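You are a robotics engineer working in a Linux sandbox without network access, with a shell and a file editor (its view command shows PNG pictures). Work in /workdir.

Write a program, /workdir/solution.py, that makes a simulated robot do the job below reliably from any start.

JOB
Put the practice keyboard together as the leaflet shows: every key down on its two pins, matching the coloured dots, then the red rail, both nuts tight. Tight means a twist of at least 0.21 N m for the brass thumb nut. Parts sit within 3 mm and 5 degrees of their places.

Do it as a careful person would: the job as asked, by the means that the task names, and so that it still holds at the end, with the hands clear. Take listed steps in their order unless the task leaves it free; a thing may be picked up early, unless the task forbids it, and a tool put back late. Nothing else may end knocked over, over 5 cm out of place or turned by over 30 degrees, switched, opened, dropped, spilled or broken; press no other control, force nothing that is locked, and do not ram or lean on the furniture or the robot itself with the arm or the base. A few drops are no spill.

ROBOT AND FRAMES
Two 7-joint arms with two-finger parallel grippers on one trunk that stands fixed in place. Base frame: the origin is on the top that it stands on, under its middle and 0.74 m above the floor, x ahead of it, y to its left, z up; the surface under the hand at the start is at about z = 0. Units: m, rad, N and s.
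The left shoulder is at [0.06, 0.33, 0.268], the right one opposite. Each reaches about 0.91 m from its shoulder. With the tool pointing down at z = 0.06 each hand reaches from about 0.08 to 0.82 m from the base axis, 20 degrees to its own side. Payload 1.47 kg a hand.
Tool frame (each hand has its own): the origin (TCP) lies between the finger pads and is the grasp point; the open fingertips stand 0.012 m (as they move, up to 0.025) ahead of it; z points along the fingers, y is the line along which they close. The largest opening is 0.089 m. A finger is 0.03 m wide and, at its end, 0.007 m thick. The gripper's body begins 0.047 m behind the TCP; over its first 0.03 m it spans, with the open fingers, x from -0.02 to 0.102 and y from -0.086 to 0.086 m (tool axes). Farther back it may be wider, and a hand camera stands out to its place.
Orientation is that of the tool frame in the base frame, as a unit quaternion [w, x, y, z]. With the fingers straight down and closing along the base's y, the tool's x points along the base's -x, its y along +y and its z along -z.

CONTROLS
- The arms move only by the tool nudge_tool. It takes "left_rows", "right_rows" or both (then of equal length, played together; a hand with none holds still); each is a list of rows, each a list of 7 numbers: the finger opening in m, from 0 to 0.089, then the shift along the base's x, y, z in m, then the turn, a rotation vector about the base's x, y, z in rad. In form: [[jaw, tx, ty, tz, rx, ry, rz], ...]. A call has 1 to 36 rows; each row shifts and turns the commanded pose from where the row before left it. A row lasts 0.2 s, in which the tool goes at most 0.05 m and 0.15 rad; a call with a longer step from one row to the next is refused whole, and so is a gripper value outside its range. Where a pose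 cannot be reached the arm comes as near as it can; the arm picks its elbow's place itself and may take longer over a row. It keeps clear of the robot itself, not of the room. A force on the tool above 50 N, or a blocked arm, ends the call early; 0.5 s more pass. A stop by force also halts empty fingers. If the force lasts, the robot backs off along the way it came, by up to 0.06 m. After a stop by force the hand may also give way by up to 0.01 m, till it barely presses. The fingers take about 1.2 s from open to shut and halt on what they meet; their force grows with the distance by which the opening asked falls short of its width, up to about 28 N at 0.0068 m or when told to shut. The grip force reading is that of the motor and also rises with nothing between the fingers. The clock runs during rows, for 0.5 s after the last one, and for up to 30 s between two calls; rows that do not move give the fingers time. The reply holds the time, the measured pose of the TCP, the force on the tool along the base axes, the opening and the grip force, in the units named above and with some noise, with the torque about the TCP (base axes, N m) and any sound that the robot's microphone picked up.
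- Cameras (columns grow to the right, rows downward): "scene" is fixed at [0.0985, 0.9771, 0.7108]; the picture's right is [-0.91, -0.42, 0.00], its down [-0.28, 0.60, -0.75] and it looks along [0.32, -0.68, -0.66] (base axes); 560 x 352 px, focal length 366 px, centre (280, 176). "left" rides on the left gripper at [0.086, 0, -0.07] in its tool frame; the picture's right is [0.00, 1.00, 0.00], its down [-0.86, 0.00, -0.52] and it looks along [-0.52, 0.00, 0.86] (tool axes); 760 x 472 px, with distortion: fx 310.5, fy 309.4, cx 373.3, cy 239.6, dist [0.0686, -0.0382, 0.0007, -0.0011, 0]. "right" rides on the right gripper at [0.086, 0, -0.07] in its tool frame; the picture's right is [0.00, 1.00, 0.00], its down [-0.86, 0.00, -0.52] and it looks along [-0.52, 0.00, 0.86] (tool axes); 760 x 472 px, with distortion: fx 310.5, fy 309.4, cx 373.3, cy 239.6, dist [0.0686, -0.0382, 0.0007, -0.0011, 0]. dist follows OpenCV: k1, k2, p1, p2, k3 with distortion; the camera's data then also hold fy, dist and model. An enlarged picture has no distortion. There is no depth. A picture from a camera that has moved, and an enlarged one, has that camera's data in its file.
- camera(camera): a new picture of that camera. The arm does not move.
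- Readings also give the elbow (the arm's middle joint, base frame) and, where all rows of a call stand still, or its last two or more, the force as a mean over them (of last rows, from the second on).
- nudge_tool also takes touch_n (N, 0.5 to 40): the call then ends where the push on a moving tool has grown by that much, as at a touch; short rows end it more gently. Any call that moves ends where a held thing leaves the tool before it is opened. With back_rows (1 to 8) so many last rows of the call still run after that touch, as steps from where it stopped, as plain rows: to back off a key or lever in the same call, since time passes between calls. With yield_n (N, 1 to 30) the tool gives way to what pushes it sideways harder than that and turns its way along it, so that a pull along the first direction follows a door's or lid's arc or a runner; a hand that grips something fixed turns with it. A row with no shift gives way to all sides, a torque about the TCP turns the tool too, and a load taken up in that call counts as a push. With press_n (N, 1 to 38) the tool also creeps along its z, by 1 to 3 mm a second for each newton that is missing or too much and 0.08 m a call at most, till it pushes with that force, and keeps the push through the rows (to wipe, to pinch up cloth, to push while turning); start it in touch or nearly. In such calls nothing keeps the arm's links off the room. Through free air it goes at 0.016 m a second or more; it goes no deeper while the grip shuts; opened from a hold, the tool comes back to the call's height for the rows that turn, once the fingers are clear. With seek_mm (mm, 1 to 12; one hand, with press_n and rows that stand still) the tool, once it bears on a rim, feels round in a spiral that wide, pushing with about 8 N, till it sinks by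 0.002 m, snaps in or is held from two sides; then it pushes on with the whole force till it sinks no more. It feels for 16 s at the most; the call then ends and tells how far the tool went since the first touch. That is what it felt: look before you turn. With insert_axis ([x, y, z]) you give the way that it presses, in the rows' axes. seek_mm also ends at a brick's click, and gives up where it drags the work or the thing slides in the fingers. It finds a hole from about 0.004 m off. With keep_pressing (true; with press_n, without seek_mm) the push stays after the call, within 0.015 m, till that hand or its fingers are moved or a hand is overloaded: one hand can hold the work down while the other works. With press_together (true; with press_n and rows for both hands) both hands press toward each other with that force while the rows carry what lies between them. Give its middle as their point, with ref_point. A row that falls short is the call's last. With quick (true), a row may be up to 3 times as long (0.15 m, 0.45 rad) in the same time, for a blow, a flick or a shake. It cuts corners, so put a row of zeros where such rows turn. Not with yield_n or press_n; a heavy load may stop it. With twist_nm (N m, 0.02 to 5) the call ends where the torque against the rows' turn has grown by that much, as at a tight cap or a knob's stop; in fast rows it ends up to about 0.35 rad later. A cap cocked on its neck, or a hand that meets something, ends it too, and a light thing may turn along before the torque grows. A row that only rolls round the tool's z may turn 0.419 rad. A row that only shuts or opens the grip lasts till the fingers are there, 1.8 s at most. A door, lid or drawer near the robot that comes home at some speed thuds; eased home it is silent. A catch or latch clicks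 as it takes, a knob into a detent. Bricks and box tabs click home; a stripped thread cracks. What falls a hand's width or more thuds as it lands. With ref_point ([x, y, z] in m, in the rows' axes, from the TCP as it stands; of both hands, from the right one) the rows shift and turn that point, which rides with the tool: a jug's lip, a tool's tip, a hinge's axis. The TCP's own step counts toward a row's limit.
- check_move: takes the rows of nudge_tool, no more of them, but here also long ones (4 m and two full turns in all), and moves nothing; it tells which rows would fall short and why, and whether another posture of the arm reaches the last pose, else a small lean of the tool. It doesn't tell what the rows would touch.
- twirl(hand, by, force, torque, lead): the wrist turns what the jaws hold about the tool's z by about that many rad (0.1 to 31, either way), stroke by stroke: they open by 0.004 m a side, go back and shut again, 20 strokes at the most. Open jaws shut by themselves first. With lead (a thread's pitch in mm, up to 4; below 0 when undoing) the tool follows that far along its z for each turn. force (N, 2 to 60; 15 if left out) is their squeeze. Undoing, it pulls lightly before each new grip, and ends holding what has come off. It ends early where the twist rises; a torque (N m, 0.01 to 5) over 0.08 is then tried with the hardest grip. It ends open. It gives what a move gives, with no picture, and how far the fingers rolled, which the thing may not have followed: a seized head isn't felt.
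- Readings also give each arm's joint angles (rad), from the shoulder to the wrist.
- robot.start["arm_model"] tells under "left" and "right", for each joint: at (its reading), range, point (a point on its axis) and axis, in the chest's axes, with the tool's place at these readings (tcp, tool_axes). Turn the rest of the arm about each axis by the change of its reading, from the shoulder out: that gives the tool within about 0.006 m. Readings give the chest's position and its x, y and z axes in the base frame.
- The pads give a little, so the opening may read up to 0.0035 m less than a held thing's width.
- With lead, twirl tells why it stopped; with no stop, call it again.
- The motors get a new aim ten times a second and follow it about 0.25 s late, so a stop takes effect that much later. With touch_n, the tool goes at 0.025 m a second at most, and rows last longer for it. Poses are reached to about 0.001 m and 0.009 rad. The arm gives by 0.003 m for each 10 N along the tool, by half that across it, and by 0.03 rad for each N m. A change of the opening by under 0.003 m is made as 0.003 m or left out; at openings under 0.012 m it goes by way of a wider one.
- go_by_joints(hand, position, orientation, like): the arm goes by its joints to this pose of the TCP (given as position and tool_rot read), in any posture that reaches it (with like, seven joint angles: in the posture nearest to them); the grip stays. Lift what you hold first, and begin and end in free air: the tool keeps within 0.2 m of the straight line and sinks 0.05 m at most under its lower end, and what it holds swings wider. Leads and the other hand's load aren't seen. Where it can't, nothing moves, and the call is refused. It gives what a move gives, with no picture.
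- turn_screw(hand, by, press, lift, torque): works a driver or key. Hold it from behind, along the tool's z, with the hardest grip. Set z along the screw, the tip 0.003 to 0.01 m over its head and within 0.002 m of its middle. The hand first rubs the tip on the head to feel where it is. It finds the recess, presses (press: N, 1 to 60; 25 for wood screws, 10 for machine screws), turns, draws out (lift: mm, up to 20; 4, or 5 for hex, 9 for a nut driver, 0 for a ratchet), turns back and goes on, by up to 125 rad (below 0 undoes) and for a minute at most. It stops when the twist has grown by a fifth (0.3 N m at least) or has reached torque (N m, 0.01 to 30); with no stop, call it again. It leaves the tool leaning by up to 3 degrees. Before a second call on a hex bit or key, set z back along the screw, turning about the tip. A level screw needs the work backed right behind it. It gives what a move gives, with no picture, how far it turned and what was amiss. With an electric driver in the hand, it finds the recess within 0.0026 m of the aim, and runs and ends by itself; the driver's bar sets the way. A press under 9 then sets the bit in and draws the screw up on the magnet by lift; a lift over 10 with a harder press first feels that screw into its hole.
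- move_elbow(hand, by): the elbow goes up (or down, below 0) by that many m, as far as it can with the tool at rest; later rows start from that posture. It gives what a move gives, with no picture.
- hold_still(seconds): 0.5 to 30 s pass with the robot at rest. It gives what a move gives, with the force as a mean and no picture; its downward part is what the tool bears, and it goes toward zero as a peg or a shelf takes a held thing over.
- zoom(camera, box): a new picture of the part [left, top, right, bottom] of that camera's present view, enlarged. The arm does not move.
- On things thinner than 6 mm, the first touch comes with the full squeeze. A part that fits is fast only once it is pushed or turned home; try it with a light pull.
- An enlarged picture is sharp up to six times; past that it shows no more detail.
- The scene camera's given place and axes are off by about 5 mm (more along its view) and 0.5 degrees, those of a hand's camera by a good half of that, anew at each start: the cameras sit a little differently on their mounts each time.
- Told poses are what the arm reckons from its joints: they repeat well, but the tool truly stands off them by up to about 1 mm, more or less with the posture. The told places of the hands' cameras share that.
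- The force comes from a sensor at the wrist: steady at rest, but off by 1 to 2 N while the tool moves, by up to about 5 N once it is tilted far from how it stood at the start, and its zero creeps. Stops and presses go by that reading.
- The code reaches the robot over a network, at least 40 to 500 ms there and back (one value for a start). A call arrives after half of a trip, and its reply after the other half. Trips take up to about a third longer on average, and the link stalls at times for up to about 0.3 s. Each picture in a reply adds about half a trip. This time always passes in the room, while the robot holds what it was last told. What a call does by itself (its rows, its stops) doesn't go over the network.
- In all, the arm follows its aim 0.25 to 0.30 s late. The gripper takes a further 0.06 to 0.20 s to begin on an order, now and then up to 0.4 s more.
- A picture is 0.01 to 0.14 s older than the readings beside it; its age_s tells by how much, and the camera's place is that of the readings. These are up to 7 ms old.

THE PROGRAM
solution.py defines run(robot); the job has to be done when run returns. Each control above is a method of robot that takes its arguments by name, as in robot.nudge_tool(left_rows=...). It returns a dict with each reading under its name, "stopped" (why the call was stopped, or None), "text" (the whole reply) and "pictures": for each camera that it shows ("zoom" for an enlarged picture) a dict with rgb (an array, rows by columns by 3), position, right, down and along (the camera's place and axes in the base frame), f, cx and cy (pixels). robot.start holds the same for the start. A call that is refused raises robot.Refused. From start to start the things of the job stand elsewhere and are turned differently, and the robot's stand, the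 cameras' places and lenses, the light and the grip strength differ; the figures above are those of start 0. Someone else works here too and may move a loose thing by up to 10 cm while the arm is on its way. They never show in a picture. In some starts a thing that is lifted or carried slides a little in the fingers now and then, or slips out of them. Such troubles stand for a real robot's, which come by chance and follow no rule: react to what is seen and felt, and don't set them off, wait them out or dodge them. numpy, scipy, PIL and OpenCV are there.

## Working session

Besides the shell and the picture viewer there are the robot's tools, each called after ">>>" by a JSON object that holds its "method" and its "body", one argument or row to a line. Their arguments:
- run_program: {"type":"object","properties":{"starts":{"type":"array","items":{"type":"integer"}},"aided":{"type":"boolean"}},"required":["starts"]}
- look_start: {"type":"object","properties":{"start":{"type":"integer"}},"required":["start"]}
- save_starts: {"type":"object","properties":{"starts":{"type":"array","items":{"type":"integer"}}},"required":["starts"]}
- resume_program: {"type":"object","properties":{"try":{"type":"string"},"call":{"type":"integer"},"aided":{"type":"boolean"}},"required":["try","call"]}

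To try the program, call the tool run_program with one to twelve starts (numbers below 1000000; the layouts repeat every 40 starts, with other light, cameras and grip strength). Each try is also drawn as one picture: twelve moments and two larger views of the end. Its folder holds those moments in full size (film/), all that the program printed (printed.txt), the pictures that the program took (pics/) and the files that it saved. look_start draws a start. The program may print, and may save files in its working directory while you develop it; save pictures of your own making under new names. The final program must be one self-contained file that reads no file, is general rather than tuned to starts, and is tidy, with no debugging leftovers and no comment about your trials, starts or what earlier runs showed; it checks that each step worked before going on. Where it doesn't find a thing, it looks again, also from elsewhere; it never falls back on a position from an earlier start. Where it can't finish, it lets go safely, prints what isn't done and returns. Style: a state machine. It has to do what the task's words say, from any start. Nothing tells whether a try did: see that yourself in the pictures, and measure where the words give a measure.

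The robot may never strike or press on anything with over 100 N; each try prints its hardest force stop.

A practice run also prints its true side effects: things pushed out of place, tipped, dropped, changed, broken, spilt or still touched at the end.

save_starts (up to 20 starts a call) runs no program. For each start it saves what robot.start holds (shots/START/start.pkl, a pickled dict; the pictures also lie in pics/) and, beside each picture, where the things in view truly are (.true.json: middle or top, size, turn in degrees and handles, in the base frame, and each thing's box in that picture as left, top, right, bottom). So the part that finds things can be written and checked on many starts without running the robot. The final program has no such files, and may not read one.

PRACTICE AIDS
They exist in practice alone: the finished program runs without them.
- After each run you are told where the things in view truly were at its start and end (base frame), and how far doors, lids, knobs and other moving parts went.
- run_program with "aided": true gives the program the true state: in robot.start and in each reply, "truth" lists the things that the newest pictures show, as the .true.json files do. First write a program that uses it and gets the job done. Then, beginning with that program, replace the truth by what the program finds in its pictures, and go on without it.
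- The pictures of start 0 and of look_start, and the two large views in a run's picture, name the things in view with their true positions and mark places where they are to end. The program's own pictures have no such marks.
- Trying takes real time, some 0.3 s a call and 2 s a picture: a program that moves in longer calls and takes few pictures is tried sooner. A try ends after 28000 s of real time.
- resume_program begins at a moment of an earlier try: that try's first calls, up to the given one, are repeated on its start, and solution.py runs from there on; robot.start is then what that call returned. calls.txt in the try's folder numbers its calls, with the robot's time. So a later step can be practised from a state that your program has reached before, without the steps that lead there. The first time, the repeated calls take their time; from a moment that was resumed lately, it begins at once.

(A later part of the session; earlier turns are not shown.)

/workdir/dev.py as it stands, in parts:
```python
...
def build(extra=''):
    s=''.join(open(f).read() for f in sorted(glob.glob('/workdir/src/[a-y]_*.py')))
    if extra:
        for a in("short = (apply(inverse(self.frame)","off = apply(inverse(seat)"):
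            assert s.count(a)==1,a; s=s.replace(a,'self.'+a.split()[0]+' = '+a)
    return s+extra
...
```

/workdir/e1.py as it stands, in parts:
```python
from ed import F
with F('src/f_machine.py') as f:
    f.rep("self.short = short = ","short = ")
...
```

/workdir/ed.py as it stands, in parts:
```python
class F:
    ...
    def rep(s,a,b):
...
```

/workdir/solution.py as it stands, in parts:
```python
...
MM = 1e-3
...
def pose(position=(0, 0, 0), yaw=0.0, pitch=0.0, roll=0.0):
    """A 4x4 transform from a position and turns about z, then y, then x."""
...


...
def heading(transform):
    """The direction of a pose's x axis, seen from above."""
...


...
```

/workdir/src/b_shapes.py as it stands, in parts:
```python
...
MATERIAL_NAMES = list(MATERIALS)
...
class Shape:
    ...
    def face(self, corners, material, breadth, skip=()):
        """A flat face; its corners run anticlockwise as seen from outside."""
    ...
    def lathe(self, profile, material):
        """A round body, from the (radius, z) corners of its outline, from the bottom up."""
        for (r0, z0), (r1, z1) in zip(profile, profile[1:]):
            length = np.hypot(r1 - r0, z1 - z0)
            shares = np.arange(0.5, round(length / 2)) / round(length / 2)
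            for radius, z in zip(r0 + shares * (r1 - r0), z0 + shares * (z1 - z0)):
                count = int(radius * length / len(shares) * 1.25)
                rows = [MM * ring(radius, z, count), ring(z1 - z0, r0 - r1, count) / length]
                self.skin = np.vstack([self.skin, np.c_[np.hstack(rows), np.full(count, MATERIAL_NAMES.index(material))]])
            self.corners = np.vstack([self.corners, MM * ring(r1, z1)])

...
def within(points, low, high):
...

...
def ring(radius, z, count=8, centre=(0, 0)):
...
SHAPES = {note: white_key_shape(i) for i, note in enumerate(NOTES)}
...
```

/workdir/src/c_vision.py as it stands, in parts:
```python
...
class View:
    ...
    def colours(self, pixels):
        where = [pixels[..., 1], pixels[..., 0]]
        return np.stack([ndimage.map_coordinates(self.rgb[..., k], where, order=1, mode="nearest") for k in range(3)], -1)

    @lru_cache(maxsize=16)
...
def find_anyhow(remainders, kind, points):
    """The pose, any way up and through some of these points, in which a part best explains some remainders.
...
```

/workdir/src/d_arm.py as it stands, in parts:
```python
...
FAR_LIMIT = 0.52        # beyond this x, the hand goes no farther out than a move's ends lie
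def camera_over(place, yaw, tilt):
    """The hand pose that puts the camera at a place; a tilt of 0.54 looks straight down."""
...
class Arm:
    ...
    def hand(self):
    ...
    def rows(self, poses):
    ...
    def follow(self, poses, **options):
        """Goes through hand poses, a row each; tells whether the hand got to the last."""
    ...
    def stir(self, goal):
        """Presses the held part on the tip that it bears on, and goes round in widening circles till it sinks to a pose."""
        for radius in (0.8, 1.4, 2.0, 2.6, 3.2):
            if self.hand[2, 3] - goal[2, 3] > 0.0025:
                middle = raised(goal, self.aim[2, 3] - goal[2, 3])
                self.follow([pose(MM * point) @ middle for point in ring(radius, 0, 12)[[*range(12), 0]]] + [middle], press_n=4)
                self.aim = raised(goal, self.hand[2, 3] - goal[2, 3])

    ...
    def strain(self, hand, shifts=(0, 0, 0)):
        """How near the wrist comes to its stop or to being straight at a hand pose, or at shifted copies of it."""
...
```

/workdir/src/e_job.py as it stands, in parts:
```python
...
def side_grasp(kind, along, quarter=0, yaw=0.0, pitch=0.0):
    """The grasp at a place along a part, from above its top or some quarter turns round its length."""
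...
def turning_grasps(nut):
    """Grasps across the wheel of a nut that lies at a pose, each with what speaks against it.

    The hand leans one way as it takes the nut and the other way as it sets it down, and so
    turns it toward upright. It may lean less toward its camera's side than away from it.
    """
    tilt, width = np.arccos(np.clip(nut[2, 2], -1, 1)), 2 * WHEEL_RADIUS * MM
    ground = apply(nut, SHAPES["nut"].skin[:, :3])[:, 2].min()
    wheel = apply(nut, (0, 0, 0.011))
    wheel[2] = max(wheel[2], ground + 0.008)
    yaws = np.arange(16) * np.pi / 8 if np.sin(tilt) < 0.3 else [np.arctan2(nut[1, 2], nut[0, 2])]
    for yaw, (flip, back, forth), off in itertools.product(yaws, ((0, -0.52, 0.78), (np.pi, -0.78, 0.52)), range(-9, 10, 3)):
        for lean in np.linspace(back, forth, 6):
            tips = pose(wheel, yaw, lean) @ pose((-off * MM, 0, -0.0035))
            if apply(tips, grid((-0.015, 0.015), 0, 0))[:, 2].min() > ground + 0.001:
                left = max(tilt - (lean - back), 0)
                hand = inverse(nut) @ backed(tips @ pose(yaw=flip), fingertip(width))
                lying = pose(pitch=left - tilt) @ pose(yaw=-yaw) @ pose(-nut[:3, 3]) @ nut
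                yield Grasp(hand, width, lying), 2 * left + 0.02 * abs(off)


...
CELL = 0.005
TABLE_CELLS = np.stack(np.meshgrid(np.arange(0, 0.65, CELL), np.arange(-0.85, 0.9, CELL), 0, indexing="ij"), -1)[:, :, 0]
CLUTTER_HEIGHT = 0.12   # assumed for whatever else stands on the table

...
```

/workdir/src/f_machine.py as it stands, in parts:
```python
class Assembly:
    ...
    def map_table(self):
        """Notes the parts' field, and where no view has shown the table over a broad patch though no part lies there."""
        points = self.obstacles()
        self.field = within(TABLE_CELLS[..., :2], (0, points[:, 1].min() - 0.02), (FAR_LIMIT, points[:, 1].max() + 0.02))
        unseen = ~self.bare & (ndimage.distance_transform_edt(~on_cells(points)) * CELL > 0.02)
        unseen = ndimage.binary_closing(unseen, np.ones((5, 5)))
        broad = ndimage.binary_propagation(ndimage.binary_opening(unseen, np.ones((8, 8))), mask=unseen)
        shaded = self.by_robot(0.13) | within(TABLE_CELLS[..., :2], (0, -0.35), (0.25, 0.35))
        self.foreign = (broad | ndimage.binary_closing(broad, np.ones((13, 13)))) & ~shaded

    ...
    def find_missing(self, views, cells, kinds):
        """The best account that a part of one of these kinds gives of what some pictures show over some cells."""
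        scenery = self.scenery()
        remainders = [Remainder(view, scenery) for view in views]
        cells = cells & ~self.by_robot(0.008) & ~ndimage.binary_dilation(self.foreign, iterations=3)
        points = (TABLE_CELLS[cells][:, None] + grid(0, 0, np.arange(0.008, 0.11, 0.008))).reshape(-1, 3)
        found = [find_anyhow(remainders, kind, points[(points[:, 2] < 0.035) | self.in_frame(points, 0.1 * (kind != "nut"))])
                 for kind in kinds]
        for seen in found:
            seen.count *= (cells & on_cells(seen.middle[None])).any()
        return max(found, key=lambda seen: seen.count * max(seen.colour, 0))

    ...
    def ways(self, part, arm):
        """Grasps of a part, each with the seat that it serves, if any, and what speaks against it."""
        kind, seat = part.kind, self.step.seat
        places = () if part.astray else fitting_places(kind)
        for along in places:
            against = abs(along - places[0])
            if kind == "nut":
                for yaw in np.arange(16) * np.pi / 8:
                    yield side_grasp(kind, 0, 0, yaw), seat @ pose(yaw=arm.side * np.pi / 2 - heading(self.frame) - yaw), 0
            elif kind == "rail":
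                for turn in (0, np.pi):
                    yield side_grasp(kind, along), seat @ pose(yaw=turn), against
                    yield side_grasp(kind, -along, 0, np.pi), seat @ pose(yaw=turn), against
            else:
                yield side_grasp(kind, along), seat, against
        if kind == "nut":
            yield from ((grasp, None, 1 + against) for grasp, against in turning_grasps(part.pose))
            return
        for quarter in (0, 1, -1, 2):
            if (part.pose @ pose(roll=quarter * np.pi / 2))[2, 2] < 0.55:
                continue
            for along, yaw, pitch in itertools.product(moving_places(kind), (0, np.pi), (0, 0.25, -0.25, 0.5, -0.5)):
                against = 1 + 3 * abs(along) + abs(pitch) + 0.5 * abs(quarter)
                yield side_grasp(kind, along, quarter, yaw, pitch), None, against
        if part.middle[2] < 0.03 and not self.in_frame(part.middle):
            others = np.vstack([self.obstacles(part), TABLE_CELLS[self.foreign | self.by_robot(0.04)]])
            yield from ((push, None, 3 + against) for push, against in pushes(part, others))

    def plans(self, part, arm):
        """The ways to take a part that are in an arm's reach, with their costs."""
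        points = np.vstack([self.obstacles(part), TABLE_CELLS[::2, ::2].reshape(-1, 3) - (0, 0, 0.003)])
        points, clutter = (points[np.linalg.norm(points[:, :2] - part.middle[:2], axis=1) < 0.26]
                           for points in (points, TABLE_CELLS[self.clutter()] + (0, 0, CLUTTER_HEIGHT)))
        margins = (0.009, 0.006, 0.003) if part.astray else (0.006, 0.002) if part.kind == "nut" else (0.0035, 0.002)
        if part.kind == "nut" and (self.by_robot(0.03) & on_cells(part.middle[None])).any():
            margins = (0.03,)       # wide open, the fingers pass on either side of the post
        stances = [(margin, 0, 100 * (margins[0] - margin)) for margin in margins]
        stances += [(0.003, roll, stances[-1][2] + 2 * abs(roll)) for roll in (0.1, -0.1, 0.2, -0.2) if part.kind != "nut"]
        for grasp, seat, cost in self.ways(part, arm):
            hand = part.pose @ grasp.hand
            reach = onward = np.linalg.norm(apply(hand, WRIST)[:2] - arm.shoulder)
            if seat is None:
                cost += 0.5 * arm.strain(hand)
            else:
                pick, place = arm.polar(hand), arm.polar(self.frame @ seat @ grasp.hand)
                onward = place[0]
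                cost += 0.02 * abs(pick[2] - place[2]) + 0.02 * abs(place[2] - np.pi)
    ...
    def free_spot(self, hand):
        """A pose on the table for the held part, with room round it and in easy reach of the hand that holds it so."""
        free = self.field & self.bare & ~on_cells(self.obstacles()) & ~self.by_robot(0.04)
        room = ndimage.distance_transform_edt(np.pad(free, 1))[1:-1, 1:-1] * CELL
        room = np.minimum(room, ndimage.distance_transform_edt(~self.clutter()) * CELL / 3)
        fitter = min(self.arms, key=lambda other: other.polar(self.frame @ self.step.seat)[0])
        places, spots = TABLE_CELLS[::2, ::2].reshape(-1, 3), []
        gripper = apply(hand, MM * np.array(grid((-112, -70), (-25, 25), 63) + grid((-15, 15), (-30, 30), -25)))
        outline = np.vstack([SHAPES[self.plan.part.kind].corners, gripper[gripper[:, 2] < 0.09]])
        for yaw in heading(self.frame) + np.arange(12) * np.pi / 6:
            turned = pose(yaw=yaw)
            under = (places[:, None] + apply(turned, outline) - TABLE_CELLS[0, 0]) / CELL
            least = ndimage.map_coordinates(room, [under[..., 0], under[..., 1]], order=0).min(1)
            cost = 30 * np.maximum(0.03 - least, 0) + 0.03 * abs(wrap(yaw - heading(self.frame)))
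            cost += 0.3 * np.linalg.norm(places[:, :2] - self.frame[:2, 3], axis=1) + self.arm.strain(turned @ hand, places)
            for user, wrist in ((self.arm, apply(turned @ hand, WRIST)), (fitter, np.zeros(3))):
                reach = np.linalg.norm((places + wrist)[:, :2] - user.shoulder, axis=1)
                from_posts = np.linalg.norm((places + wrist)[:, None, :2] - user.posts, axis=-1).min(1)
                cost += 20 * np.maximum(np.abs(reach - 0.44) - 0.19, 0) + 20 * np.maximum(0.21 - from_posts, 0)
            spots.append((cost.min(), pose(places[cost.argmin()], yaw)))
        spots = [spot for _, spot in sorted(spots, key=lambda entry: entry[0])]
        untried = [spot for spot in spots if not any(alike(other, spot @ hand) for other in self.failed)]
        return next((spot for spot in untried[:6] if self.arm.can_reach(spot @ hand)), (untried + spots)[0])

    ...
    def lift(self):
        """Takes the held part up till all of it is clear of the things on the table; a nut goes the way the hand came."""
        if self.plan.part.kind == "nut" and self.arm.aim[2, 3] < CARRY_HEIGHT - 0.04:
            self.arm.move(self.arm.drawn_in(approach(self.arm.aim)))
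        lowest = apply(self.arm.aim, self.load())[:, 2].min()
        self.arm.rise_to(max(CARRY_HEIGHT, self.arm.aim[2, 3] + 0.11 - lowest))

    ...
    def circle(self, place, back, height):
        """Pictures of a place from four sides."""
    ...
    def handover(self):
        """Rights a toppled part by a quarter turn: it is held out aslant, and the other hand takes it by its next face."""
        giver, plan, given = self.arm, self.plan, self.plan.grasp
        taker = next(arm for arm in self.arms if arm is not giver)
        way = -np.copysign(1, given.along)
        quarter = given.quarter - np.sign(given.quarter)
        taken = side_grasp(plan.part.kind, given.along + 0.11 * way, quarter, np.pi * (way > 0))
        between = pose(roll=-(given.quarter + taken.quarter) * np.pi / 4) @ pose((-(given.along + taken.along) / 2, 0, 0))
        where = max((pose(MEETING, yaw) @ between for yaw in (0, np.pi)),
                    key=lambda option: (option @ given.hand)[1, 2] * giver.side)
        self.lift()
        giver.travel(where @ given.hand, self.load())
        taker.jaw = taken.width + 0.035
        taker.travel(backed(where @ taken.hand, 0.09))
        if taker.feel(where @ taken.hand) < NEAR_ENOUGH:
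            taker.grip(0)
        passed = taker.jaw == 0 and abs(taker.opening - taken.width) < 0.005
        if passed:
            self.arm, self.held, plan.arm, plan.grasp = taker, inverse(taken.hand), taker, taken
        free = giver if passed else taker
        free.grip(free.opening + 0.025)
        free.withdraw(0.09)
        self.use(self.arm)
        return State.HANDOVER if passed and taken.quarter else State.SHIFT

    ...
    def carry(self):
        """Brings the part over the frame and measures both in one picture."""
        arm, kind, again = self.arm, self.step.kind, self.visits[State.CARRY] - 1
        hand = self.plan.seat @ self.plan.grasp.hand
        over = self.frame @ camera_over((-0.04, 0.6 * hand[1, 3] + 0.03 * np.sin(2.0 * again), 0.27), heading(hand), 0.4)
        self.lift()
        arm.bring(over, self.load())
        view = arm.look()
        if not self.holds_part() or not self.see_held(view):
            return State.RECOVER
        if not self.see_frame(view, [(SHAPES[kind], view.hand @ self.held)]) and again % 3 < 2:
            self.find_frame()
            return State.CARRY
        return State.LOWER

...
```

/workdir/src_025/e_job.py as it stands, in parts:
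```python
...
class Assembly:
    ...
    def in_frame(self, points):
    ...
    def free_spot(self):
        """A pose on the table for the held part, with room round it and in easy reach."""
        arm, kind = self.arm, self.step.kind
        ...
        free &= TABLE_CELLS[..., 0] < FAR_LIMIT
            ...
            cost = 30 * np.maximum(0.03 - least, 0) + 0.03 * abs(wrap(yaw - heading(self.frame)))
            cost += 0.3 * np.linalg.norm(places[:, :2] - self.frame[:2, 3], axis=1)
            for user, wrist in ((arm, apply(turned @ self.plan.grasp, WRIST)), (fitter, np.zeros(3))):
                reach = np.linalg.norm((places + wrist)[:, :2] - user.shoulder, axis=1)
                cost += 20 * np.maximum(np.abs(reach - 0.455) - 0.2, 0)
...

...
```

```bash
cd /workdir; cat ed.py; cat > /tmp/tidy.py <<'E'
import sys; sys.path.insert(0,'/workdir')
from ed import F
with F('src/b_shapes.py') as f:
    f.rep('''                self.skin = np.vstack([self.skin, np.c_[np.hstack(rows), np.full(count, MATERIAL_NAMES.index(material))]])
''','''                rows.append(np.full((count, 1), MATERIAL_NAMES.index(material)))
                self.skin = np.vstack([self.skin, np.hstack(rows)])
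''')
with F('src/c_vision.py') as f:
    f.rep('''        return np.stack([ndimage.map_coordinates(self.rgb[..., k], where, order=1, mode="nearest") for k in range(3)], -1)
''','''        channels = [ndimage.map_coordinates(self.rgb[..., k], where, order=1, mode="nearest") for k in range(3)]
        return np.stack(channels, -1)
''')
with F('src/d_arm.py') as f:
    f.rep('''"""Presses the held part on the tip that it bears on, and goes round in widening circles till it sinks to a pose."""''',
          '''"""Presses the held part on the tip under it, and goes round in widening circles till it sinks to a pose."""''')
    f.rep('''                self.follow([pose(MM * point) @ middle for point in ring(radius, 0, 12)[[*range(12), 0]]] + [middle], press_n=4)
''','''                circle = [pose(MM * point) @ middle for point in ring(radius, 0, 12)]
                self.follow([*circle, circle[0], middle], press_n=4)
''')
with F('src/e_job.py') as f:
    f.rep('''    for yaw, (flip, back, forth), off in itertools.product(yaws, ((0, -0.52, 0.78), (np.pi, -0.78, 0.52)), range(-9, 10, 3)):
''','''    sides = ((0, -0.52, 0.78), (np.pi, -0.78, 0.52))
    for yaw, (flip, back, forth), off in itertools.product(yaws, sides, range(-9, 10, 3)):
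''')
    f.rep('''TABLE_CELLS = np.stack(np.meshgrid(np.arange(0, 0.65, CELL), np.arange(-0.85, 0.9, CELL), 0, indexing="ij"), -1)[:, :, 0]
''','''TABLE_X, TABLE_Y = np.arange(0, 0.65, CELL), np.arange(-0.85, 0.9, CELL)
TABLE_CELLS = np.stack(np.meshgrid(TABLE_X, TABLE_Y, 0, indexing="ij"), -1)[:, :, 0]
''')
with F('src/f_machine.py') as f:
    f.rep('''"""Notes the parts' field, and where no view has shown the table over a broad patch though no part lies there."""''',
          '''"""Notes the parts' field, and broad patches where no view has shown the table though no part lies there."""''')
    f.rep('''        self.field = within(TABLE_CELLS[..., :2], (0, points[:, 1].min() - 0.02), (FAR_LIMIT, points[:, 1].max() + 0.02))
''','''        rightmost, leftmost = points[:, 1].min() - 0.02, points[:, 1].max() + 0.02
        self.field = within(TABLE_CELLS[..., :2], (0, rightmost), (FAR_LIMIT, leftmost))
''')
    f.rep('''        found = [find_anyhow(remainders, kind, points[(points[:, 2] < 0.035) | self.in_frame(points, 0.1 * (kind != "nut"))])
                 for kind in kinds]
''','''        low = points[:, 2] < 0.035
        found = [find_anyhow(remainders, kind, points[low | self.in_frame(points, 0.1 * (kind != "nut"))])
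                 for kind in kinds]
''')
    f.rep('''                    yield side_grasp(kind, 0, 0, yaw), seat @ pose(yaw=arm.side * np.pi / 2 - heading(self.frame) - yaw), 0
''','''                    turn = arm.side * np.pi / 2 - heading(self.frame) - yaw
                    yield side_grasp(kind, 0, 0, yaw), seat @ pose(yaw=turn), 0
''')
    f.rep('''        stances += [(0.003, roll, stances[-1][2] + 2 * abs(roll)) for roll in (0.1, -0.1, 0.2, -0.2) if part.kind != "nut"]
''','''        if part.kind != "nut":
            stances += [(0.003, roll, stances[-1][2] + 2 * abs(roll)) for roll in (0.1, -0.1, 0.2, -0.2)]
''')
    f.rep('''            cost += 0.3 * np.linalg.norm(places[:, :2] - self.frame[:2, 3], axis=1) + self.arm.strain(turned @ hand, places)
''','''            cost += 0.3 * np.linalg.norm(places[:, :2] - self.frame[:2, 3], axis=1)
            cost += self.arm.strain(turned @ hand, places)
''')
    f.rep('''"""Takes the held part up till all of it is clear of the things on the table; a nut goes the way the hand came."""''',
          '''"""Takes the held part up, clear of the things on the table; a nut goes back the way the hand came."""''')
    f.rep('''"""Rights a toppled part by a quarter turn: it is held out aslant, and the other hand takes it by its next face."""''',
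          '''"""Rights a toppled part by a quarter turn: held out aslant, it passes to the other hand by its next face."""''')
    f.rep('''        between = pose(roll=-(given.quarter + taken.quarter) * np.pi / 4) @ pose((-(given.along + taken.along) / 2, 0, 0))
''','''        aslant = pose(roll=-(given.quarter + taken.quarter) * np.pi / 4)
        between = aslant @ pose((-(given.along + taken.along) / 2, 0, 0))
''')
    f.rep('''        over = self.frame @ camera_over((-0.04, 0.6 * hand[1, 3] + 0.03 * np.sin(2.0 * again), 0.27), heading(hand), 0.4)
''','''        aside = 0.6 * hand[1, 3] + 0.03 * np.sin(2.0 * again)
        over = self.frame @ camera_over((-0.04, aside, 0.27), heading(hand), 0.4)
''')
E
python3 /tmp/tidy.py; awk 'length>120{print FILENAME":"FNR": "length}' src/*.py; python3 dev.py x_log.py; python3 -c "
import ast;ast.parse(open('solution.py').read());import solution; print(solution.SHAPES['nut'].skin.shape, solution.TABLE_CELLS.shape)"; diff -r src src_046 | grep -c '^<'
```

```text
class F:
    def __init__(s,p): s.p='/workdir/'+p; s.s=open(s.p).read()
    def __enter__(s): return s
    def __exit__(s,t,*a):
        if t is None: open(s.p,'w').write(s.s)
    def rep(s,a,b):
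        assert s.s.count(a)==1,(s.s.count(a),a); s.s=s.s.replace(a,b)
    def cut(s,a,b,new):
        assert s.s.count(a)==1,(s.s.count(a),a)
        i=s.s.index(a); j=s.s.index(b,i) if b else len(s.s); s.s=s.s[:i]+new+s.s[j:]
(413, 7) (130, 350, 3)
28
```

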